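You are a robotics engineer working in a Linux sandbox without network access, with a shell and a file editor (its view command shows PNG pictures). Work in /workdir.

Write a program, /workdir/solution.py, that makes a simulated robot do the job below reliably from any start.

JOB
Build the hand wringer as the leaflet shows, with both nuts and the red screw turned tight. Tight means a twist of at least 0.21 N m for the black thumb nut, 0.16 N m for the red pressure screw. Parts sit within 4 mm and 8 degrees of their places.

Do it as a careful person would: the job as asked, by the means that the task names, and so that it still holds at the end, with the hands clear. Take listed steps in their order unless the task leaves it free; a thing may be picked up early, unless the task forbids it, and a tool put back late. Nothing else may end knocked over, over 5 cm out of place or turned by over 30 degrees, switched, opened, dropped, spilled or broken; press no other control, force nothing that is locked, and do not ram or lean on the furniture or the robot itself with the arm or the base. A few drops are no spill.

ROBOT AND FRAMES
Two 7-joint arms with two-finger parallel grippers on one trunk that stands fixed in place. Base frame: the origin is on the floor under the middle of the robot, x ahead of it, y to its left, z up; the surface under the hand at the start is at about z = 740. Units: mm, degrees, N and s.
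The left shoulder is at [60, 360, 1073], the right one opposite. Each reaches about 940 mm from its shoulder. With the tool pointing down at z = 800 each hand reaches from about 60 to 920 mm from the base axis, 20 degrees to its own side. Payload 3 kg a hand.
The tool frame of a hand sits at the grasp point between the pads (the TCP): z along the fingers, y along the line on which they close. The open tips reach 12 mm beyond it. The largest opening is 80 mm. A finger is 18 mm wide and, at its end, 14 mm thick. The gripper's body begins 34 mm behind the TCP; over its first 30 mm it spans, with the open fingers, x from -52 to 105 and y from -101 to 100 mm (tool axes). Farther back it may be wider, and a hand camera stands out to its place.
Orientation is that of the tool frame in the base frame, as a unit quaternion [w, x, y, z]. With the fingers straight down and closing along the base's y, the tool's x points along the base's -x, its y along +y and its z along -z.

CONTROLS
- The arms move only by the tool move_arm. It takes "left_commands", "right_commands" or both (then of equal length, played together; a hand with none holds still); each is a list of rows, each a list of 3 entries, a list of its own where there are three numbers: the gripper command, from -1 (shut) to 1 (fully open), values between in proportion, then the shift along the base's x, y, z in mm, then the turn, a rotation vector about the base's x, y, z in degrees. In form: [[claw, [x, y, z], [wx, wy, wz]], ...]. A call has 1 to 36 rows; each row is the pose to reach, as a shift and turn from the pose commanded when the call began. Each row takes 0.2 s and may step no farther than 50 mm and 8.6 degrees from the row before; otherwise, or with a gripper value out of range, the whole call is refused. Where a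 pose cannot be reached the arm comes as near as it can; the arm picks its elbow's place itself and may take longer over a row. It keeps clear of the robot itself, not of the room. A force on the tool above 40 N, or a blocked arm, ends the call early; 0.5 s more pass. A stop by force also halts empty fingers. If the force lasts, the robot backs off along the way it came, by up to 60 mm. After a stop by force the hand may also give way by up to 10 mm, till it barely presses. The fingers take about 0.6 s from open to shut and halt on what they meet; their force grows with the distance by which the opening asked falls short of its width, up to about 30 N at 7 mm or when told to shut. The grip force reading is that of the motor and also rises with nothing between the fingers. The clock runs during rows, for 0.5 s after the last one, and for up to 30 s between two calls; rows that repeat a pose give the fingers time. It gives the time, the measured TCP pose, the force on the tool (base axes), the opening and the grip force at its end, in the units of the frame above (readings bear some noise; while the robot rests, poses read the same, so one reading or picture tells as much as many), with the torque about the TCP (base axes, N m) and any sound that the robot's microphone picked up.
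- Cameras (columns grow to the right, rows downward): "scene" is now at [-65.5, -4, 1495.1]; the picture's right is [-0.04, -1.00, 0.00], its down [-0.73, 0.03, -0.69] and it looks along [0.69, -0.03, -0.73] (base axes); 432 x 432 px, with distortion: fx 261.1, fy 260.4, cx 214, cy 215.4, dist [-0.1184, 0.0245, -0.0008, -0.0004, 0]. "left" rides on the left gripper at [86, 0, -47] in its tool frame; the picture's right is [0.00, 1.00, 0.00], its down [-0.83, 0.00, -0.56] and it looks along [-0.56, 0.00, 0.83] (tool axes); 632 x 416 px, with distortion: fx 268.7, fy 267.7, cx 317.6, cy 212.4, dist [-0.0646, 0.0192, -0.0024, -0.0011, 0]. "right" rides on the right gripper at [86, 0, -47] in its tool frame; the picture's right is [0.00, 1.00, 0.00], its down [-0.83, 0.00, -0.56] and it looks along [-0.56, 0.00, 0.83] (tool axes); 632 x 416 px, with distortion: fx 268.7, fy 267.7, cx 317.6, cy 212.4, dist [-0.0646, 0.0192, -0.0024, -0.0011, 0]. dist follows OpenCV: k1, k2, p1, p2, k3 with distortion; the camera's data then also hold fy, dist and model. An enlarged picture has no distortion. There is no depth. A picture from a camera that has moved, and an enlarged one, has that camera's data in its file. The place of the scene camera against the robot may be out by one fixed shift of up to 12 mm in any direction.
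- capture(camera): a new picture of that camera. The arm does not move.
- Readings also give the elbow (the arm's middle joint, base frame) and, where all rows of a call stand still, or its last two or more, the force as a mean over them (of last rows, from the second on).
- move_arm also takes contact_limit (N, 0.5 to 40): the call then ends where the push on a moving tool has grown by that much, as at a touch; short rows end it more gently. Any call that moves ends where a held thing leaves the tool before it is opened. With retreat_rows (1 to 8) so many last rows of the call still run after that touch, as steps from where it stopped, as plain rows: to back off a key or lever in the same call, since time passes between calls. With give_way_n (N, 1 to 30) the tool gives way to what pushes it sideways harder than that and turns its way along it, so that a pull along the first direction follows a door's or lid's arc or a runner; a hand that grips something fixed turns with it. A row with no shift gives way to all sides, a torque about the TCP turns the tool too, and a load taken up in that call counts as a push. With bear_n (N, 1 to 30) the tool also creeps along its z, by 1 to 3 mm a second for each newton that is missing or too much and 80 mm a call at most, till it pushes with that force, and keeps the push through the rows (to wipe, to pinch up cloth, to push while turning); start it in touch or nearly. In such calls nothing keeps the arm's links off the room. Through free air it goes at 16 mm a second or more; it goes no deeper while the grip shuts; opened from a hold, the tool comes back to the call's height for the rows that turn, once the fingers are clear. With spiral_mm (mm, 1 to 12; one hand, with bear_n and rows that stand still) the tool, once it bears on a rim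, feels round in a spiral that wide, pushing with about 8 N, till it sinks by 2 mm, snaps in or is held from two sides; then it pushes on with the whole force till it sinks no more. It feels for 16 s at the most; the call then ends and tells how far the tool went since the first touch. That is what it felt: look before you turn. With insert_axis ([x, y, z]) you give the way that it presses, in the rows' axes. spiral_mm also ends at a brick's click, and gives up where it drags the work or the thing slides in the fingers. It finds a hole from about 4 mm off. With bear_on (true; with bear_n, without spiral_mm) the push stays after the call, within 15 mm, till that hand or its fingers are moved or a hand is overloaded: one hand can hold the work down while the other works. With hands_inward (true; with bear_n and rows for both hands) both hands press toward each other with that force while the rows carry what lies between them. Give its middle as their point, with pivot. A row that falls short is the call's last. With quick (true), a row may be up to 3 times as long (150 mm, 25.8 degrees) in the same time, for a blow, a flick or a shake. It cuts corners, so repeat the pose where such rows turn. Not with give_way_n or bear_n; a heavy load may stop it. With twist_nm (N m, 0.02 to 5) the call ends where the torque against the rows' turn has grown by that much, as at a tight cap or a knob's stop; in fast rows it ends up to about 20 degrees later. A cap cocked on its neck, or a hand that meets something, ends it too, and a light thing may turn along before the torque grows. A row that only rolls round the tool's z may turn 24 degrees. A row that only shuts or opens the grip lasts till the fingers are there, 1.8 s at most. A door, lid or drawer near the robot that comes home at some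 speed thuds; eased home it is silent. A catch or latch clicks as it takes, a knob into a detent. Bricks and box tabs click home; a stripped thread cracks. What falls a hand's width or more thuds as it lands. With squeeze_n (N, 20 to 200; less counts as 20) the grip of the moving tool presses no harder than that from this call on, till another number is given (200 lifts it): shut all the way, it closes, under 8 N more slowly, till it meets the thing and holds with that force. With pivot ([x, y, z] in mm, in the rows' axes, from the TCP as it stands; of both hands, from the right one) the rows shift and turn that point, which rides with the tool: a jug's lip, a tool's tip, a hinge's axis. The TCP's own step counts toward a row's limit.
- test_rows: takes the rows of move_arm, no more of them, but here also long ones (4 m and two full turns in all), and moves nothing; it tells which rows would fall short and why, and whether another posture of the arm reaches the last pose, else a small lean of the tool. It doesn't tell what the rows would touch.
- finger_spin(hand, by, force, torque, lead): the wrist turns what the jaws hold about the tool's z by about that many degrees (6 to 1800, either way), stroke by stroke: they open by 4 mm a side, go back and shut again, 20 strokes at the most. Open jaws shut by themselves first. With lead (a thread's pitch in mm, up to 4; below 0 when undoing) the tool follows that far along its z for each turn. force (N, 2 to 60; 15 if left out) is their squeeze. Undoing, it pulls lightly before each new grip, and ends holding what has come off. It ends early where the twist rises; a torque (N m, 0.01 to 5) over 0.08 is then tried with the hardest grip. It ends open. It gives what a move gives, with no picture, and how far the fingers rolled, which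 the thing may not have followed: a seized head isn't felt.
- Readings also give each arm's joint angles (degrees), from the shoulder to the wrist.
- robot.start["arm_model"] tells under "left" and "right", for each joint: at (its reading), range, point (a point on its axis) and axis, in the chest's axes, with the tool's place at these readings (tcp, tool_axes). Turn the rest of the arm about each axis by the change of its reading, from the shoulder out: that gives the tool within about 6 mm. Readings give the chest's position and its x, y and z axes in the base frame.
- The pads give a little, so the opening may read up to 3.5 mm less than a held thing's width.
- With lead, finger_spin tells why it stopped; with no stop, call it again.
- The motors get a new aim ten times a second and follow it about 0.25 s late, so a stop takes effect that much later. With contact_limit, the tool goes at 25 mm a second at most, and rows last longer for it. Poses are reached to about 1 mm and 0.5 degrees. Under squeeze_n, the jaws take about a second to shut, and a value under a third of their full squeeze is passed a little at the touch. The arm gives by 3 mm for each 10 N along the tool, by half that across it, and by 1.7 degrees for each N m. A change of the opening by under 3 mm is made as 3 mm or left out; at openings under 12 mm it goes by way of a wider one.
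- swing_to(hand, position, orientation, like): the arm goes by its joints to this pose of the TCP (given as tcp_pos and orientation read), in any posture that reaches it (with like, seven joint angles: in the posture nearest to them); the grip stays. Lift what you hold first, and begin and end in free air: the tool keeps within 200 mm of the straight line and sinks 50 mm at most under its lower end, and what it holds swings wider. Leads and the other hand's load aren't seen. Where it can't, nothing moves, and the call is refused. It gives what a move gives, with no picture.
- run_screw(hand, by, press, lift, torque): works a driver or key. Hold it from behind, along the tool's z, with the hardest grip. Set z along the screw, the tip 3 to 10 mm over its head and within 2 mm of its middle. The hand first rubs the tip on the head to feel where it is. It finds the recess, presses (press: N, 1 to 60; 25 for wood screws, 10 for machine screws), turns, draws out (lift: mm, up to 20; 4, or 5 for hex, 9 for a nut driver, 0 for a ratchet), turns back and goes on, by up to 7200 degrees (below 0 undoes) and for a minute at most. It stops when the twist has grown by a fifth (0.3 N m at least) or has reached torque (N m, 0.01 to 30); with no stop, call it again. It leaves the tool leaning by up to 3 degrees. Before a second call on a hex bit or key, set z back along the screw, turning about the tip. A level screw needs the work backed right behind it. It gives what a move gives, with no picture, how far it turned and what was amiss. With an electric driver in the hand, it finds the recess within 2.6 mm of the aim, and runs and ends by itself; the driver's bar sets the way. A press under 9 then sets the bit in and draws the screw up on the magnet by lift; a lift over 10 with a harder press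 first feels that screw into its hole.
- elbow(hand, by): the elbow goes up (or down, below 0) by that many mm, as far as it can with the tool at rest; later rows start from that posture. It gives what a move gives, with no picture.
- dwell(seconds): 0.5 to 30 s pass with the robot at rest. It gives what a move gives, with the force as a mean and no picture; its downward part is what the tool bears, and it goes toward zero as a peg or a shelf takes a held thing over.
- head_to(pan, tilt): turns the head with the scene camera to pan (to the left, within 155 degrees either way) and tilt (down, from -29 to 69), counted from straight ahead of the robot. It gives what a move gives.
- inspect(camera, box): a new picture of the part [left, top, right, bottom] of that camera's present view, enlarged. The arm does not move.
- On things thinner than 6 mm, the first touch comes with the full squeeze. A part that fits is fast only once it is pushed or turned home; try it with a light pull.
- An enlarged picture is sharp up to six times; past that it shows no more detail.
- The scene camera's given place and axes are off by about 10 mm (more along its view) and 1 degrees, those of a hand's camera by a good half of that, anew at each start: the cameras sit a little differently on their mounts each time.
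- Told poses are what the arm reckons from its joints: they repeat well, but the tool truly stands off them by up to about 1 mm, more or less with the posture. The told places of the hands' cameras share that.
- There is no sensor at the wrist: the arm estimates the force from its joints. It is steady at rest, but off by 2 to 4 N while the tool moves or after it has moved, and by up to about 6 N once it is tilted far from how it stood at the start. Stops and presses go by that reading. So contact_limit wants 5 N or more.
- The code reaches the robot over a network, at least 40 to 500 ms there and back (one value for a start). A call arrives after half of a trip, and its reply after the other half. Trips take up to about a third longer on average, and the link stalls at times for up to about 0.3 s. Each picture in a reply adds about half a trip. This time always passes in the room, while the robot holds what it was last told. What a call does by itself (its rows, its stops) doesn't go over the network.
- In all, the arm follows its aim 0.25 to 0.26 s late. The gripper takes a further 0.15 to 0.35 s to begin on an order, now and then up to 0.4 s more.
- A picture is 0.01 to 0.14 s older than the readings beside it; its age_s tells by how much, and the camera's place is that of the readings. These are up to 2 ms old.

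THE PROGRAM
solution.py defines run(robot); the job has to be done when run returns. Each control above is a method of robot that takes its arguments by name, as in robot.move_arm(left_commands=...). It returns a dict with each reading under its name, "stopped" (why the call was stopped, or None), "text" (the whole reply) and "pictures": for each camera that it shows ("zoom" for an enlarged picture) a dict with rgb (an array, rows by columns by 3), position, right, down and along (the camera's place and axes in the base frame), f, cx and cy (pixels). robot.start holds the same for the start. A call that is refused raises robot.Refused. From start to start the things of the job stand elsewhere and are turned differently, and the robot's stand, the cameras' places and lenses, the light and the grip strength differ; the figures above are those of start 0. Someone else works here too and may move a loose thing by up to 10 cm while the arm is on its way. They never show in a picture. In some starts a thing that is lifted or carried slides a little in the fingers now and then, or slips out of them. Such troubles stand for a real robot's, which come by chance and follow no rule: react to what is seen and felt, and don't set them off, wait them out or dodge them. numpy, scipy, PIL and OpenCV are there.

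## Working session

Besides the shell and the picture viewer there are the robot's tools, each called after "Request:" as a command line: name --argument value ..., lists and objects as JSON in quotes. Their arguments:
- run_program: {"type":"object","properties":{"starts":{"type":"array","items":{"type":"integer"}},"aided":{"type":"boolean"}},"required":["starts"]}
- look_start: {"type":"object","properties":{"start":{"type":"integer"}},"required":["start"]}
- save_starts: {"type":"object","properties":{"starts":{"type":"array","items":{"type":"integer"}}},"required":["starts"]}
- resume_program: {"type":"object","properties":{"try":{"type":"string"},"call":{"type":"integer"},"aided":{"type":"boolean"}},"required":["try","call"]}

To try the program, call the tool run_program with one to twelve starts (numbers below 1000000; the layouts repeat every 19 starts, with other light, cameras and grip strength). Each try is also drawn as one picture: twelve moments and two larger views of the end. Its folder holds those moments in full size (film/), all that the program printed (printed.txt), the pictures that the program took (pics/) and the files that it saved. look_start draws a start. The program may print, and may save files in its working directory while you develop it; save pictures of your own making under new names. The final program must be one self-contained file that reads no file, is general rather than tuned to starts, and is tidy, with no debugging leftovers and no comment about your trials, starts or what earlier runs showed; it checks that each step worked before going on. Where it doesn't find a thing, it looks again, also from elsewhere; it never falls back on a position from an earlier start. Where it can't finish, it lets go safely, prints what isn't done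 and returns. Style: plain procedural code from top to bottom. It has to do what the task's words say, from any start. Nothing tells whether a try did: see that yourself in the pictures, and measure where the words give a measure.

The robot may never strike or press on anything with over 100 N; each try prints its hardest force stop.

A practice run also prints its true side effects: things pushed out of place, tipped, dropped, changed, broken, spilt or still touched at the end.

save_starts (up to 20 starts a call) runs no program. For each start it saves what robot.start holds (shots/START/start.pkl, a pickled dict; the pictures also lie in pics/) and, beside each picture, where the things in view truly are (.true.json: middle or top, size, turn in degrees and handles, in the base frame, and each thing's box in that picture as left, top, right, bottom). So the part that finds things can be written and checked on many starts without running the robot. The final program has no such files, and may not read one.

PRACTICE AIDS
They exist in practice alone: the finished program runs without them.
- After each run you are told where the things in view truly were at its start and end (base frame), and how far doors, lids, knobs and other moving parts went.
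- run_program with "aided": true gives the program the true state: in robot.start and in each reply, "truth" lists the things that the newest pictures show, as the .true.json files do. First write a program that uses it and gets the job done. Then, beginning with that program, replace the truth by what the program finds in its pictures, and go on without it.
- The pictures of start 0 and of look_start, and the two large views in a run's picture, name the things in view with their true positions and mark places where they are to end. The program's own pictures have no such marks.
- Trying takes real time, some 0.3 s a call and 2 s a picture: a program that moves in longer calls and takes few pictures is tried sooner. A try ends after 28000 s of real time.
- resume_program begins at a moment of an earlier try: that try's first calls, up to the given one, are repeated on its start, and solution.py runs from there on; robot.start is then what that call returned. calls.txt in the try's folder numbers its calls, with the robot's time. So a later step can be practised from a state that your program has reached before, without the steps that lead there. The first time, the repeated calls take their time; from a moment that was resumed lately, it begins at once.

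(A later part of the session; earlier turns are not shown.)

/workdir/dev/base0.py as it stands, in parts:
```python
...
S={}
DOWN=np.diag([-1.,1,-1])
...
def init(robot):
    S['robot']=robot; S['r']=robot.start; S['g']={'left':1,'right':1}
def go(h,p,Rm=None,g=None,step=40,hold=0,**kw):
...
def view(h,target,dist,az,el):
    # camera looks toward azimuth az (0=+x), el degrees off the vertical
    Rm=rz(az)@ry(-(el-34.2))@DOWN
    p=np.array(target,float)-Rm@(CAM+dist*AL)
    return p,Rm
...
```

```bash
cd /workdir; grep -E "^Y|TRUTH|stop|by|\['|^[fst]" runs/013*/log.txt | cut -c1-1520
```

```text
Y 8/51/0.08/26.7 6/49/0.13/26.7 5/48/0.04/26.7 3/46/0.04/26.7 2/45/0.08/26.7 -0/43/-0.04/26.7 -1/42/0.06/26.7 -3/41/0.06/26.7 -4/39/0.20/26.7 -6/38/0.19/26.7 -7/37/0.04/26.7 -9/35/0.30/26.7 -10/34/0.16/26.7 -12/32/0.09/26.7 -13/31/0.29/26.7 -15/30/0.16/26.7 -16/28/0.39/26.7 -18/27/0.17/26.7 -19/26/0.39/26.7 -20/24/0.28/26.7 -22/23/0.21/26.7 -24/22/0.33/26.7 -25/21/0.29/26.7 -26/19/0.34/26.7 -28/18/0.42/26.7 -29/17/0.45/26.7 -31/16/0.44/26.7 -32/15/0.56/26.7 -34/14/0.50/26.7 -35/12/0.40/26.7 -37/11/0.58/26.7 -38/10/0.60/26.7 -40/9/0.42/26.7 -41/9/0.34/26.7 -43/9/0.40/27.0 -44/9/0.56/27.0 -46/9/0.40/27.0 -47/8/0.36/27.0 -49/8/0.35/27.3 -50/8/0.48/27.3 -52/8/0.24/27.3 -53/8/0.34/27.3 -55/8/0.31/27.3 -56/8/0.36/27.0 -58/8/0.26/27.0 -60/8/0.17/27.0 -61/8/0.16/27.0 -63/8/-0.04/26.7 -64/8/0.30/26.7 -66/8/0.27/26.7 -67/8/0.26/26.7 -68/8/0.52/26.7 -70/7/0.60/26.7 -71/7/0.63/26.7 -73/7/0.54/26.7 -74/7/0.45/27.0 -76/7/0.47/27.0 -78/7/0.36/27.0 -79/6/0.44/27.0 -80/6/0.44/27.3 -82/6/0.28/27.3 -83/6/0.30/27.3 -85/6/0.37/27.3 -87/6/0.27/27.3 -88/6/0.44/27.3 -90/6/0.36/27.0 -91/6/0.18/27.0 -92/6/0.15/27.0 -94/6/0.16/26.7 -96/6/0.14/26.7
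583.0 r {'by': 90, 'lead': 1, 'torque': 0.5} [491.7, -177.8, 976.6] F [-0.1, 2.0, 0.5] M [-0.12, 0.01, 0.1] o 42.3 0.2  ['fingers rolled: 90.0', 'strokes: 2']
Y -16/6/0.10/42.3
Y -15/6/-0.16/26.7 -13/6/0.13/26.7 -12/6/0.00/26.7 -10/6/-0.09/26.7 -9/6/-0.16/26.7 -8/6/-0.17/26.7 -6/6/-0.25/26.7 -5/7/-0.23/26.7 -3/9/-0.19/26.7 -2/9/-0.14/26.7 -0/10/-0.38/26.7 2/10/-0.34/27.0 3/10/-0.16/27.0 4/11/-0.23/27.0 6/11/-0.10/27.0 8/11/-0.15/27.3 9/11/-0.09/27.3 11/11/-0.13/27.3 12/11/-0.06/27.3 14/12/-0.01/27.3
```

```bash
cd /workdir
cat > dev/e6.py <<'E'
def run(robot):
    init(robot); D=[]
    cr=[t for t in robot.start['truth'] if t['name']=='crank roller'][0]
    F=np.array([cr['centre'][0]+171,cr['centre'][1]+22,0])
    def snap(tag,h,box=None):
        r=robot.capture(camera=h) if box is None else robot.inspect(camera=h,box=box)
        D.append(dict(tag=tag,cam=h,pic=list(r['pictures'].values())[0],state={k:v for k,v in S['r'].items() if k not in('pictures','truth','arm_model')},truth=r['truth']))
    def v(h,t,d,az,el):
        p,Rm=view(h,F+t,d,az,el); go(h,p,Rm,step=48,hold=1)
    go('left',[420,450,1120]); go('right',[420,-450,1120])
    S['r']=robot.head_to(pan=float(np.degrees(np.arctan2(F[1],F[0]+65))),tilt=50); snap('scene','scene')
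    for h,s in (('left',1),('right',-1)):
        v(h,[-60,330*s,755],400,-90*s,15); snap('survey',h); snap('surveyz',h,[140,70,492,302])
        v(h,[0,0,850],360,-150*s,35); snap('cal',h,[130,70,502,315])
        v(h,[0,0,850],360,-80*s,15); snap('cal',h,[130,70,502,315])
        v(h,[0,0,850],360,10*s,30); snap('cal',h,[130,70,502,315])
        v(h,[0,0,880],400,-60*s,58); snap('cal',h,[130,70,502,315])
        go(h,F+[-100,330*s,1050],DOWN); snap('fing',h,[110,250,270,400]); snap('fing',h,[365,250,525,400])
    if abs(F[0]-515)<1 and abs(F[1])<1:
      for h,o,s in (('left','right',1),('right','left',-1)):
        go(h,[560,200*s,1000],DOWN)
        for az,el in ((90,85),(130,80),(90,55)):
            go(o,*view(o,[420,200*s,1200],450,az*s,el)); snap('arm',o)
        go(o,[450,-400*s,1100],DOWN); snap('arm','scene')
    pickle.dump((F,D),open('data.pkl','wb'))
E
cat dev/base0.py dev/e6.py > solution.py
```

```text
(no output)
```

Request:
run_program --starts '[4,9,14,16,11,7]' --aided true

```text
start 4: the program ran to its end; ended at 46 s after 32 calls; force stops 0; side effects: none; picture: runs/014_start4/film.png
truly, at the start (base frame, mm): drip gutter middle [380.0, -481.0, 761.0], turned 177.0 degrees; crank roller middle [394.0, -72.0, 765.0], turned -90.0 degrees; plain roller middle [475.0, 176.0, 770.0], turned 0.0 degrees; bearing block middle [650.0, 350.0, 764.0], turned -90.0 degrees; red spring middle [650.0, 230.0, 761.0], turned -90.0 degrees; apron board middle [470.0, 265.0, 759.0], turned 0.0 degrees; bearing block middle [650.0, 290.0, 764.0], turned -90.0 degrees; red spring middle [650.0, 175.0, 761.0], turned -90.0 degrees; apron board middle [470.0, 347.0, 759.0], turned 0.0 degrees; black pressure beam middle [475.0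, -310.0, 761.0], turned 0.0 degrees; green top bar middle [475.0, -392.0, 766.0], turned 0.0 degrees; black thumb nut middle [651.0, -285.0, 756.0], turned -55.0 degrees; black thumb nut middle [650.0, -390.0, 756.0], turned -90.0 degrees; red pressure screw middle [658.0, -512.0, 780.0], turned -146.0 degrees; wringer frame middle [565.0, -50.0, 860.0], turned -90.0 degrees; screw holder middle [645.0, -480.0, 769.0], turned -90.0 degrees
truly, at the end (base frame, mm): drip gutter middle [380.0, -481.0, 761.0], turned 177.0 degrees; crank roller middle [394.0, -72.0, 765.0], turned -90.0 degrees; plain roller middle [475.0, 176.0, 770.0], turned 0.0 degrees; bearing block middle [650.0, 350.0, 764.0], turned -90.0 degrees; red spring middle [650.0, 230.0, 761.0], turned -90.0 degrees; apron board middle [470.0, 265.0, 759.0], turned 0.0 degrees; bearing block middle [650.0, 290.0, 764.0], turned -90.0 degrees; red spring middle [650.0, 175.0, 761.0], turned -90.0 degrees; apron board middle [470.0, 347.0, 759.0], turned 0.0 degrees; black pressure beam middle [475.0, -310.0, 761.0], turned 0.0 degrees; green top bar middle [475.0, -392.0, 766.0], turned 0.0 degrees; black thumb nut middle [651.0, -285.0, 756.0], turned -55.0 degrees; black thumb nut middle [650.0, -390.0, 756.0], turned -90.0 degrees; red pressure screw middle [658.0, -512.0, 780.0], turned -146.0 degrees; screw holder middle [645.0, -480.0, 769.0], turned -90.0 degrees; wringer frame middle [565.0, -50.0, 860.0], turned -90.0 degrees

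start 9: the program ran to its end; ended at 42 s after 32 calls; force stops 0; side effects: none; picture: runs/014_start9/film.png
truly, at the start (base frame, mm): drip gutter middle [475.0, -385.0, 761.0], turned 0.0 degrees; crank roller middle [394.0, 28.0, 765.0], turned -90.0 degrees; plain roller middle [475.0, 276.0, 770.0], turned 0.0 degrees; bearing block middle [650.0, 450.0, 764.0], turned -90.0 degrees; red spring middle [623.0, 536.0, 750.0], turned -4.0 degrees; apron board middle [470.0, 365.0, 759.0], turned 0.0 degrees; bearing block middle [650.0, 390.0, 764.0], turned -90.0 degrees; red spring middle [650.0, 275.0, 761.0], turned -90.0 degrees; apron board middle [470.0, 447.0, 759.0], turned 0.0 degrees; black pressure beam middle [475.0, -210.0, 761.0], turned 0.0 degrees; green top bar middle [475.0, -292.0, 766.0], turned 0.0 degrees; black thumb nut middle [659.0, -156.0, 756.0], turned 89.0 degrees; black thumb nut middle [650.0, -290.0, 756.0], turned -90.0 degrees; red pressure screw middle [645.0, -380.0, 784.0], turned -90.0 degrees; wringer frame middle [565.0, 50.0, 860.0], turned -90.0 degrees; screw holder middle [645.0, -380.0, 769.0], turned -90.0 degrees
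truly, at the end (base frame, mm): drip gutter middle [475.0, -385.0, 761.0], turned 0.0 degrees; crank roller middle [394.0, 28.0, 765.0], turned -90.0 degrees; plain roller middle [475.0, 276.0, 770.0], turned 0.0 degrees; bearing block middle [650.0, 450.0, 764.0], turned -90.0 degrees; red spring middle [623.0, 536.0, 750.0], turned -4.0 degrees; apron board middle [470.0, 365.0, 759.0], turned 0.0 degrees; bearing block middle [650.0, 390.0, 764.0], turned -90.0 degrees; red spring middle [650.0, 275.0, 761.0], turned -90.0 degrees; apron board middle [470.0, 447.0, 759.0], turned 0.0 degrees; black pressure beam middle [475.0, -210.0, 761.0], turned 0.0 degrees; green top bar middle [475.0, -292.0, 766.0], turned 0.0 degrees; black thumb nut middle [659.0, -156.0, 756.0], turned 89.0 degrees; black thumb nut middle [650.0, -290.0, 756.0], turned -90.0 degrees; red pressure screw middle [645.0, -380.0, 784.0], turned -90.0 degrees; screw holder middle [645.0, -380.0, 769.0], turned -90.0 degrees; wringer frame middle [565.0, 50.0, 860.0], turned -90.0 degrees

start 14: the program ran to its end; ended at 46 s after 32 calls; force stops 0; side effects: none; picture: runs/014_start14/film.png
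truly, at the start (base frame, mm): drip gutter middle [525.0, -435.0, 761.0], turned 0.0 degrees; crank roller middle [444.0, -22.0, 765.0], turned -90.0 degrees; plain roller middle [525.0, 226.0, 770.0], turned 0.0 degrees; bearing block middle [751.0, 443.0, 758.0], turned 169.0 degrees; red spring middle [690.0, 419.0, 761.0], turned 163.0 degrees; apron board middle [520.0, 315.0, 759.0], turned 0.0 degrees; bearing block middle [700.0, 340.0, 764.0], turned -90.0 degrees; red spring middle [700.0, 225.0, 761.0], turned -90.0 degrees; apron board middle [520.0, 397.0, 759.0], turned 0.0 degrees; black pressure beam middle [480.0, -254.0, 761.0], turned -178.0 degrees; green top bar middle [525.0, -342.0, 766.0], turned 0.0 degrees; black thumb nut middle [700.0, -280.0, 756.0], turned -90.0 degrees; black thumb nut middle [700.0, -340.0, 756.0], turned -90.0 degrees; red pressure screw middle [670.0, -539.0, 753.0], turned -8.0 degrees; wringer frame middle [615.0, 0.0, 860.0], turned -90.0 degrees; screw holder middle [695.0, -430.0, 769.0], turned -90.0 degrees
truly, at the end (base frame, mm): drip gutter middle [525.0, -435.0, 761.0], turned 0.0 degrees; crank roller middle [444.0, -22.0, 765.0], turned -90.0 degrees; plain roller middle [525.0, 226.0, 770.0], turned 0.0 degrees; bearing block middle [751.0, 443.0, 758.0], turned 169.0 degrees; red spring middle [690.0, 419.0, 761.0], turned 163.0 degrees; apron board middle [520.0, 315.0, 759.0], turned 0.0 degrees; bearing block middle [700.0, 340.0, 764.0], turned -90.0 degrees; red spring middle [700.0, 225.0, 761.0], turned -90.0 degrees; apron board middle [520.0, 397.0, 759.0], turned 0.0 degrees; black pressure beam middle [480.0, -254.0, 761.0], turned -178.0 degrees; green top bar middle [525.0, -342.0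, 766.0], turned 0.0 degrees; black thumb nut middle [700.0, -280.0, 756.0], turned -90.0 degrees; black thumb nut middle [700.0, -340.0, 756.0], turned -90.0 degrees; red pressure screw middle [670.0, -539.0, 753.0], turned -8.0 degrees; screw holder middle [695.0, -430.0, 769.0], turned -90.0 degrees; wringer leaflet middle [876.0, -378.0, 873.0], turned -92.0 degrees

start 16: the program ran to its end; ended at 73 s after 50 calls; force stops 0; side effects: none; picture: runs/014_start16/film.png
truly, at the start (base frame, mm): drip gutter middle [425.0, -435.0, 761.0], turned 0.0 degrees; crank roller middle [344.0, -22.0, 765.0], turned -90.0 degrees; plain roller middle [425.0, 226.0, 770.0], turned 0.0 degrees; bearing block middle [600.0, 400.0, 764.0], turned -90.0 degrees; red spring middle [600.0, 280.0, 761.0], turned -90.0 degrees; apron board middle [420.0, 315.0, 759.0], turned 0.0 degrees; bearing block middle [600.0, 340.0, 764.0], turned -90.0 degrees; red spring middle [600.0, 225.0, 761.0], turned -90.0 degrees; apron board middle [420.0, 397.0, 759.0], turned 0.0 degrees; black pressure beam middle [425.0, -260.0, 761.0], turned 0.0 degrees; green top bar middle [425.0, -342.0, 766.0], turned 0.0 degrees; black thumb nut middle [599.0, -291.0, 756.0], turned -105.0 degrees; black thumb nut middle [600.0, -340.0, 756.0], turned -90.0 degrees; red pressure screw middle [582.0, -461.0, 769.0], turned 83.0 degrees; wringer frame middle [515.0, 0.0, 860.0], turned -90.0 degrees; screw holder middle [595.0, -430.0, 769.0], turned -90.0 degrees
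truly, at the end (base frame, mm): drip gutter middle [425.0, -435.0, 761.0], turned 0.0 degrees; crank roller middle [344.0, -22.0, 765.0], turned -90.0 degrees; plain roller middle [425.0, 226.0, 770.0], turned 0.0 degrees; bearing block middle [600.0, 400.0, 764.0], turned -90.0 degrees; red spring middle [600.0, 280.0, 761.0], turned -90.0 degrees; apron board middle [420.0, 315.0, 759.0], turned 0.0 degrees; bearing block middle [600.0, 340.0, 764.0], turned -90.0 degrees; red spring middle [600.0, 225.0, 761.0], turned -90.0 degrees; apron board middle [420.0, 397.0, 759.0], turned 0.0 degrees; black pressure beam middle [425.0, -260.0, 761.0], turned 0.0 degrees; green top bar middle [425.0, -342.0, 766.0], turned 0.0 degrees; black thumb nut middle [599.0, -291.0, 756.0], turned -105.0 degrees; black thumb nut middle [600.0, -340.0, 756.0], turned -90.0 degrees; red pressure screw middle [582.0, -461.0, 769.0], turned 83.0 degrees; wringer frame middle [515.0, 0.0, 860.0], turned -90.0 degrees; wringer leaflet middle [818.0, -285.0, 873.0], turned -90.0 degrees
right to [ 644.6  -67.7 1307.1] err [-10.4  -3.5  -2.2] [ 0.4  0.  -2.2] None [-0.9, 0.2, 1.0] [163.2, -55.5, -92.5, 42.0, -13.7, 111.4, -77.9] 52.3
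right to [ 420.   -71.5 1444.7] err [ 188.6   -5.1 -147. ] [21.5  8.7 32.6] stopped in row 3 (right hand): the arm was blocked; the commanded pose is now the measured one [-1.9, -1.4, 2.9] [148.7, -52.0, -87.6, 63.0, -11.2, 101.3, -72.5] 54.5
left to [ 644.6   67.7 1307.1] err [-10.5   4.8  -1.9] [-0.2 -0.2  2. ] None [0.3, 0.1, -0.8] [163.4, -55.5, -92.6, 41.6, -13.9, 111.7, -78.0] 67.3
left to [ 420.    71.5 1444.7] err [ 201.2    0.7 -132.8] [-23.    8.3 -35. ] stopped in row 2 (left hand): the arm was blocked; the commanded pose is now the measured one [-0.4, -0.5, -0.7] [157.4, -53.4, -90.3, 50.5, -12.4, 107.5, -74.7] 68.6

start 11: the program ran to its end; ended at 40 s after 32 calls; force stops 0; side effects: none; picture: runs/014_start11/film.png
truly, at the start (base frame, mm): drip gutter middle [475.0, -385.0, 761.0], turned 0.0 degrees; crank roller middle [394.0, 28.0, 765.0], turned -90.0 degrees; plain roller middle [475.0, 276.0, 770.0], turned 0.0 degrees; bearing block middle [679.0, 467.0, 764.0], turned -112.0 degrees; red spring middle [650.0, 330.0, 761.0], turned -90.0 degrees; apron board middle [470.0, 365.0, 759.0], turned 0.0 degrees; bearing block middle [650.0, 390.0, 764.0], turned -90.0 degrees; red spring middle [650.0, 275.0, 761.0], turned -90.0 degrees; apron board middle [470.0, 447.0, 759.0], turned 0.0 degrees; black pressure beam middle [475.0, -210.0, 761.0], turned 0.0 degrees; green top bar middle [475.0, -292.0, 766.0], turned 0.0 degrees; black thumb nut middle [653.0, -269.0, 756.0], turned -91.0 degrees; black thumb nut middle [649.0, -315.0, 756.0], turned 174.0 degrees; red pressure screw middle [621.0, -351.0, 769.0], turned 22.0 degrees; screw holder middle [645.0, -380.0, 769.0], turned -90.0 degrees; wringer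 leaflet middle [824.0, -250.0, 873.0], turned -91.0 degrees
truly, at the end (base frame, mm): drip gutter middle [475.0, -385.0, 761.0], turned 0.0 degrees; crank roller middle [394.0, 28.0, 765.0], turned -90.0 degrees; plain roller middle [475.0, 276.0, 770.0], turned 0.0 degrees; bearing block middle [679.0, 467.0, 764.0], turned -112.0 degrees; red spring middle [650.0, 330.0, 761.0], turned -90.0 degrees; apron board middle [470.0, 365.0, 759.0], turned 0.0 degrees; bearing block middle [650.0, 390.0, 764.0], turned -90.0 degrees; red spring middle [650.0, 275.0, 761.0], turned -90.0 degrees; apron board middle [470.0, 447.0, 759.0], turned 0.0 degrees; black pressure beam middle [475.0, -210.0, 761.0], turned 0.0 degrees; green top bar middle [475.0, -292.0, 766.0], turned 0.0 degrees; black thumb nut middle [653.0, -269.0, 756.0], turned -91.0 degrees; black thumb nut middle [649.0, -315.0, 756.0], turned 174.0 degrees; red pressure screw middle [621.0, -351.0, 769.0], turned 22.0 degrees; screw holder middle [645.0, -380.0, 769.0], turned -90.0 degrees; wringer leaflet middle [824.0, -250.0, 873.0], turned -91.0 degrees

start 7: the program ran to its end; ended at 43 s after 32 calls; force stops 0; side effects: none; picture: runs/014_start7/film.png
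truly, at the start (base frame, mm): drip gutter middle [475.0, -385.0, 761.0], turned 0.0 degrees; crank roller middle [394.0, 28.0, 765.0], turned -90.0 degrees; plain roller middle [475.0, 276.0, 770.0], turned 0.0 degrees; bearing block middle [650.0, 450.0, 764.0], turned -90.0 degrees; red spring middle [650.0, 330.0, 761.0], turned -90.0 degrees; apron board middle [470.0, 365.0, 759.0], turned 0.0 degrees; bearing block middle [650.0, 390.0, 764.0], turned -90.0 degrees; red spring middle [650.0, 275.0, 761.0], turned -90.0 degrees; apron board middle [470.0, 447.0, 759.0], turned 0.0 degrees; black pressure beam middle [475.0, -210.0, 761.0], turned 0.0 degrees; green top bar middle [475.0, -292.0, 766.0], turned 0.0 degrees; black thumb nut middle [667.0, -216.0, 756.0], turned 8.0 degrees; black thumb nut middle [660.0, -162.0, 756.0], turned 169.0 degrees; red pressure screw middle [628.0, -409.0, 769.0], turned 87.0 degrees; wringer frame middle [565.0, 50.0, 860.0], turned -90.0 degrees; wringer leaflet middle [802.0, -298.0, 873.0], turned -89.0 degrees
truly, at the end (base frame, mm): drip gutter middle [475.0, -385.0, 761.0], turned 0.0 degrees; crank roller middle [394.0, 28.0, 765.0], turned -90.0 degrees; plain roller middle [475.0, 276.0, 770.0], turned 0.0 degrees; bearing block middle [650.0, 450.0, 764.0], turned -90.0 degrees; red spring middle [650.0, 330.0, 761.0], turned -90.0 degrees; apron board middle [470.0, 365.0, 759.0], turned 0.0 degrees; bearing block middle [650.0, 390.0, 764.0], turned -90.0 degrees; red spring middle [650.0, 275.0, 761.0], turned -90.0 degrees; apron board middle [470.0, 447.0, 759.0], turned 0.0 degrees; black pressure beam middle [475.0, -210.0, 761.0], turned 0.0 degrees; green top bar middle [475.0, -292.0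, 766.0], turned 0.0 degrees; black thumb nut middle [667.0, -216.0, 756.0], turned 8.0 degrees; black thumb nut middle [660.0, -162.0, 756.0], turned 169.0 degrees; red pressure screw middle [628.0, -409.0, 769.0], turned 87.0 degrees; screw holder middle [645.0, -380.0, 769.0], turned -90.0 degrees; wringer leaflet middle [802.0, -298.0, 873.0], turned -89.0 degrees
```

```bash
cd /workdir; ls -la --time-style=full-iso runs/01[4-9]*/data.pkl
```

```text
-rw-r--r-- 1 agent agent 13224833 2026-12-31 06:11:06.583313737 +0000 runs/014_start11/data.pkl
-rw-r--r-- 1 agent agent 13224804 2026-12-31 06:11:08.875313821 +0000 runs/014_start14/data.pkl
-rw-r--r-- 1 agent agent 19116658 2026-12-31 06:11:33.343314715 +0000 runs/014_start16/data.pkl
-rw-r--r-- 1 agent agent 13224875 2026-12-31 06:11:09.519313844 +0000 runs/014_start4/data.pkl
-rw-r--r-- 1 agent agent 13224919 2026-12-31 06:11:15.567314065 +0000 runs/014_start7/data.pkl
-rw-r--r-- 1 agent agent 13224814 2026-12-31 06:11:07.923313786 +0000 runs/014_start9/data.pkl
```

```bash
cd /workdir && ls && ls dev runs && cat solution.py && cat dev/base1.py
```

```text
dev
mont.py
pics
runs
shots
solution.py
start0
dev:
ba.py
base0.py
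base1.py
e1.py
e2.py
e3.py
e4.py
e5.py
e6.py
m1.py
m2.py

runs:
002_start0
003_start0
004_start1
005_start5
006_start5
007_start2
008_start2
009_start2
010_start2
011_start2
012_start2
013_start2
014_start11
014_start14
014_start16
014_start4
014_start7
014_start9
import numpy as np, pickle, time
from scipy.spatial.transform import Rotation as Rot
S={}
DOWN=np.diag([-1.,1,-1])
def rz(a): return Rot.from_euler('z',a,degrees=True).as_matrix()
def ry(a): return Rot.from_euler('y',a,degrees=True).as_matrix()
def rx(a): return Rot.from_euler('x',a,degrees=True).as_matrix()
def pose(h):
    r=S['r']; q=r[h+'_orientation']
    return np.array(r[h+'_tcp_pos'],float),Rot.from_quat([q[1],q[2],q[3],q[0]]).as_matrix()
def init(robot):
    S['robot']=robot; S['r']=robot.start; S['g']={'left':1,'right':1}
def go(h,p,Rm=None,g=None,step=40,hold=0,**kw):
    p0,R0=pose(h)
    if Rm is None: Rm=R0
    if g is not None: S['g'][h]=g
    d=np.array(p,float)-p0; w=Rot.from_matrix(Rm@R0.T).as_rotvec(degrees=True)
    n=int(max(1,np.ceil(np.linalg.norm(d)/step),np.ceil(np.linalg.norm(w)/8)))
    rows=[[S['g'][h],(d*k/n).tolist(),(w*k/n).tolist()] for k in range(1,n+1)]
    rows+=rows[-1:]*hold
    S['r']=S['robot'].move_arm(**{h+'_commands':rows},**kw)
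    p1,R1=pose(h)
    if S.get('v') or S['r']['stopped'] or np.linalg.norm(p1-p)>3: print(h,'to',np.round(p,1),'err',np.round(p1-p,1),np.round(Rot.from_matrix(R1@Rm.T).as_rotvec(degrees=True),1),S['r']['stopped'],S['r'][h+'_contact_force'],S['r'][h+'_joint angles'],S['r']['time_s'])
    return S['r']
CAM=np.array([86.,0,-47]); AL=np.array([-0.562,0,0.8271])
def view(h,target,dist,az,el):
    # camera looks toward azimuth az (0=+x), el degrees off the vertical
    Rm=rz(az)@ry(-(el-34.2))@DOWN
    p=np.array(target,float)-Rm@(CAM+dist*AL)
    return p,Rm
def proj(h,X):
    p,Rm=pose(h); c=S['robot'].start['pictures'][h]
    v=Rm.T@(np.array(X,float)-p)-CAM
    x=v[1]/(v@AL); y=(v@[-0.8271,0,-0.562])/(v@AL)
    k=c['dist']; r2=x*x+y*y; f=1+k[0]*r2+k[1]*r2*r2
    return np.array([c['cx']+c['f']*x*f,c['cy']+c['fy']*y*f]), v@AL
def zoom(h,X,rad):
    u,d=proj(h,X); r=max(35,rad*268/d)
    b=[u[0]-r*1.52,u[1]-r,u[0]+r*1.52,u[1]+r]
    b=[int(max(0,b[0])),int(max(0,b[1])),int(min(632,b[2])),int(min(416,b[3]))]
    return S['robot'].inspect(camera=h,box=b)
def run(robot):
    init(robot); D=[]
    cr=[t for t in robot.start['truth'] if t['name']=='crank roller'][0]
    F=np.array([cr['centre'][0]+171,cr['centre'][1]+22,0])
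    def snap(tag,h,box=None):
        r=robot.capture(camera=h) if box is None else robot.inspect(camera=h,box=box)
        D.append(dict(tag=tag,cam=h,pic=list(r['pictures'].values())[0],state={k:v for k,v in S['r'].items() if k not in('pictures','truth','arm_model')},truth=r['truth']))
    def v(h,t,d,az,el):
        p,Rm=view(h,F+t,d,az,el); go(h,p,Rm,step=48,hold=1)
    go('left',[420,450,1120]); go('right',[420,-450,1120])
    S['r']=robot.head_to(pan=float(np.degrees(np.arctan2(F[1],F[0]+65))),tilt=50); snap('scene','scene')
    for h,s in (('left',1),('right',-1)):
        v(h,[-60,330*s,755],400,-90*s,15); snap('survey',h); snap('surveyz',h,[140,70,492,302])
        v(h,[0,0,850],360,-150*s,35); snap('cal',h,[130,70,502,315])
        v(h,[0,0,850],360,-80*s,15); snap('cal',h,[130,70,502,315])
        v(h,[0,0,850],360,10*s,30); snap('cal',h,[130,70,502,315])
        v(h,[0,0,880],400,-60*s,58); snap('cal',h,[130,70,502,315])
        go(h,F+[-100,330*s,1050],DOWN); snap('fing',h,[110,250,270,400]); snap('fing',h,[365,250,525,400])
    if abs(F[0]-515)<1 and abs(F[1])<1:
      for h,o,s in (('left','right',1),('right','left',-1)):
        go(h,[560,200*s,1000],DOWN)
        for az,el in ((90,85),(130,80),(90,55)):
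            go(o,*view(o,[420,200*s,1200],450,az*s,el)); snap('arm',o)
        go(o,[450,-400*s,1100],DOWN); snap('arm','scene')
    pickle.dump((F,D),open('data.pkl','wb'))
import numpy as np, pickle, time
from scipy.spatial.transform import Rotation as Rot
S={}
DOWN=np.diag([-1.,1,-1])
def rz(a): return Rot.from_euler('z',a,degrees=True).as_matrix()
def ry(a): return Rot.from_euler('y',a,degrees=True).as_matrix()
def rx(a): return Rot.from_euler('x',a,degrees=True).as_matrix()
def log(*a):
    with open('log.txt','a') as f: print(*a,file=f)
def pose(h):
    r=S['r']; q=r[h+'_orientation']
    return np.array(r[h+'_tcp_pos'],float),Rot.from_quat([q[1],q[2],q[3],q[0]]).as_matrix()
def init(robot):
    S['robot']=robot; S['r']=robot.start; S['g']={h:robot.start[h+'_opening'] if robot.start[h+'_grip_force']<10 else 0 for h in ('left','right')}; S['c']={h:pose(h) for h in ('left','right')}
def extra(r):
    return [l for l in r['text'].split('\n') if not l.startswith(('left','right','chest','head','time','stopped in','stops so','hardest'))]
def rep(h,tag):
    r=S['r']; log(r['time_s'],h[0],tag,r[h+'_tcp_pos'],'F',r[h+'_contact_force'],'M',r[h+'_moment'],'o',r[h+'_opening'],r[h+'_grip_force'],(r['stopped'] or '')[:90],extra(r) or '')
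def go(h,p=None,Rm=None,g=None,step=35,hold=0,**kw):
    p0,R0=S['c'][h]
    if Rm is None: Rm=R0
    if p is None: p=p0
    if g is not None: S['g'][h]=g
    d=np.array(p,float)-p0; w=Rot.from_matrix(Rm@R0.T).as_rotvec(degrees=True)
    n=int(max(1,np.ceil(np.linalg.norm(d)/step),np.ceil(np.linalg.norm(w)/8)))
    rows=[[S['g'][h]/40-1,(d*k/n).tolist(),(w*k/n).tolist()] for k in range(1,n+1)]
    rows+=rows[-1:]*hold
    S['r']=S['robot'].move_arm(**{h+'_commands':rows},**kw)
    S['c'][h]=pose(h) if S['r']['stopped'] or 'bear_n' in kw else (np.array(p,float),Rm)
    rep(h,np.round(p,1).tolist())
    return S['r']
def truth(name):
    r=S['robot'].capture(camera='scene')
    log('   TRUTH',[(t['name'],t['centre'],t['yaw'],t['tilt']) for t in r['truth'] if name in t['name']])
    return [t for t in r['truth'] if name in t['name']]
def szoom(X,rad):
    c=S['robot'].start['pictures']['scene'] if 'scene' in S['robot'].start['pictures'] else S['robot'].capture(camera='scene')['pictures']['scene']
    v=np.array(X)-c['position']; d=v@c['along']; u=c['cx']+c['f']*(v@c['right'])/d; w=c['cy']+c['f']*(v@c['down'])/d; r=rad*c['f']/d
    S['robot'].inspect(camera='scene',box=[int(u-r),int(w-r),int(u+r),int(w+r)])
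def pp(h,name,p,Rp,w,q,Rq,hover,rel,top=1030):
    p=np.array(p,float); q=np.array(q,float); up=np.array([0,0,1.])
    go(h,[p[0],p[1],top],Rp,g=w); go(h,p+40*up); go(h,p,step=5,contact_limit=8); go(h,g=0)
    go(h,p+40*up,step=15); go(h,[p[0],p[1],top]); go(h,[q[0],q[1],top],Rq); go(h,q+hover*up,hold=2)
    go(h,q-2*up,step=5,contact_limit=10); szoom(F+[0,0,860],190)
    go(h,g=rel); go(h,S['c'][h][0]+30*up,step=10); go(h,[q[0],q[1],top]); go(h,[p[0],p[1],top],Rp); truth(name); szoom(F+[0,0,860],190)
```

```bash
cd /workdir && ls runs/014_start4 runs/014_start4/pics && cat dev/ba.py && cat mont.py
```

```text
runs/014_start4:
calls.txt
data.pkl
film
film.png
pics
printed.txt
solution.py

runs/014_start4/pics:
000_left.json
000_left.png
000_right.json
000_right.png
000_scene.json
000_scene.png
005_scene.json
005_scene.png
007_left.json
007_left.png
008_zoom.json
008_zoom.png
011_zoom.json
011_zoom.png
013_zoom.json
013_zoom.png
016_zoom.json
016_zoom.png
018_zoom.json
018_zoom.png
021_zoom.json
021_zoom.png
022_zoom.json
022_zoom.png
024_right.json
024_right.png
025_zoom.json
025_zoom.png
028_zoom.json
028_zoom.png
030_zoom.json
030_zoom.png
033_zoom.json
033_zoom.png
035_zoom.json
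035_zoom.png
038_zoom.json
038_zoom.png
039_zoom.json
039_zoom.png
import cv2,json,glob,sys,numpy as np,pickle
from scipy.optimize import least_squares
from scipy.spatial.transform import Rotation as Rot
def load(f):
    c=json.load(open(f[:-4]+'.json')); c['rgb']=cv2.imread(f)[:,:,::-1].copy()
    c['R']=np.array([c['right'],c['down'],c['along']]).T; c['p']=np.array(c['position']); c['name']=f; return c
def norm(c,uv):
    K=np.array([[c['f'],0,c['cx']],[0,c.get('fy',c['f']),c['cy']],[0,0,1]])
    return cv2.undistortPoints(np.array(uv,float).reshape(-1,1,2),K,np.array(c.get('dist',[0]*5),float)).reshape(-1,2)
def cam(c,x): return c['p']+c['R']@x[:3], c['R']@Rot.from_rotvec(x[3:6],degrees=True).as_matrix()
def project(c,x,X):
    p,R=cam(c,x); v=(X-p)@R; a=v[...,0]/v[...,2]; b=v[...,1]/v[...,2]
    k=c.get('dist',[0]*5); r2=a*a+b*b; f=1+k[0]*r2+k[1]*r2*r2
    a2=a*f+2*k[2]*a*b+k[3]*(r2+2*a*a); b2=b*f+k[2]*(r2+2*b*b)+2*k[3]*a*b
    return np.stack([c['cx']+c['f']*a2,c['cy']+c.get('fy',c['f'])*b2],-1)
def rect(c,x,o,u,v,ur,vr,s,grid=5):
    U,V=np.meshgrid(np.arange(ur[0],ur[1],1/s),np.arange(vr[1],vr[0],-1/s))
    X=np.array(o,float)+U[...,None]*np.array(u)+V[...,None]*np.array(v)
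    m=project(c,x,X).astype(np.float32); im=cv2.remap(c['rgb'],m[...,0],m[...,1],cv2.INTER_CUBIC)
    im=(255*(im/255.)**0.65).astype(np.uint8)
    for a in range(int(np.ceil(ur[0]/grid))*grid,int(ur[1]),grid):
        for b in range(int(np.ceil(vr[0]/grid))*grid,int(vr[1]),grid):
            cv2.circle(im,(int((a-ur[0])*s),int((vr[1]-b)*s)),1 if a%(2*grid)==0 and b%(2*grid)==0 else 0,(255,255,0),-1)
        if a%(2*grid)==0: cv2.putText(im,str(a),(int((a-ur[0])*s)-10,12),0,0.4,(255,0,255),1)
    for b in range(int(np.ceil(vr[0]/grid))*grid,int(vr[1]),grid):
        if b%(2*grid)==0: cv2.putText(im,str(b),(0,int((vr[1]-b)*s)+4),0,0.4,(255,0,255),1)
    return im
if __name__=='__main__':
  for run in sys.argv[1:]:
    cs=[load(f) for f in sorted(glob.glob(run+'/pics/*.png')) if '000_' not in f]
    sift=cv2.SIFT_create(contrastThreshold=0.015,enable_precise_upscale=True)
    for c in cs:
        k,d=sift.detectAndCompute(cv2.cvtColor(c['rgb'],cv2.COLOR_RGB2GRAY),None); c['d']=d; c['n']=norm(c,[q.pt for q in k]) if k else None
    M=[]
    for i,a in enumerate(cs):
        for j,b in enumerate(cs[:i]):
            if a['d'] is None or b['d'] is None or len(b['d'])<2 or np.linalg.norm(a['p']-b['p'])<20: continue
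            for m,n in cv2.BFMatcher().knnMatch(a['d'],b['d'],k=2):
                if m.distance<0.75*n.distance: M.append((i,j,*a['n'][m.queryIdx],1,*b['n'][m.trainIdx],1,1/np.hypot(1/a['f'],1/b['f'])))
    M=np.array(M); I=M[:,0].astype(int);J=M[:,1].astype(int)
    def res(x):
        P=[cam(c,x) for c in cs]; p=np.array([q[0] for q in P]); R=np.array([q[1] for q in P])
        a=np.einsum('nij,nj->ni',R[I],M[:,2:5]); b=np.einsum('nij,nj->ni',R[J],M[:,5:8])
        n=np.cross(a,b); d=p[J]-p[I]; t=(np.cross(d,b)*n).sum(1)/(n*n).sum(1)
        res.t=t; res.X=p[I]+a*t[:,None]
        return (d*n).sum(1)/np.linalg.norm(n,axis=1)*M[:,8]/350
    x=np.zeros(6); r=res(x); ok=(abs(r)<25)&(res.t>120)&(res.t<700)&(res.X[:,2]>725)
    for fs in (5,2,1,.5): x=least_squares(lambda x:res(x)[ok],x,loss='cauchy',f_scale=fs).x
    r=res(x); print(run,x.round(2),ok.sum(),(abs(r[ok])<1).sum()); np.save(run+'/he.npy',x)
import sys
from PIL import Image
# usage: mont.py out cols scale files...
out,cols,sc=sys.argv[1],int(sys.argv[2]),float(sys.argv[3]); fs=sys.argv[4:]
ims=[Image.open(f).convert('RGB') for f in fs]
ims=[i.resize((int(i.width*sc),int(i.height*sc)),Image.LANCZOS) for i in ims]
w=max(i.width for i in ims);h=max(i.height for i in ims)
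W=Image.new('RGB',(w*cols,h*((len(ims)+cols-1)//cols)))
for k,i in enumerate(ims): W.paste(i,((k%cols)*w,(k//cols)*h))
W.save(out)
```

```bash
cd /workdir && d=runs/014_start4/pics; python3 mont.py /tmp/a.png 3 1 $d/005_scene.png $d/007_left.png $d/008_zoom.png $d/011_zoom.png $d/013_zoom.png $d/016_zoom.png $d/018_zoom.png $d/024_right.png $d/025_zoom.png
```

```text
(no output)
```

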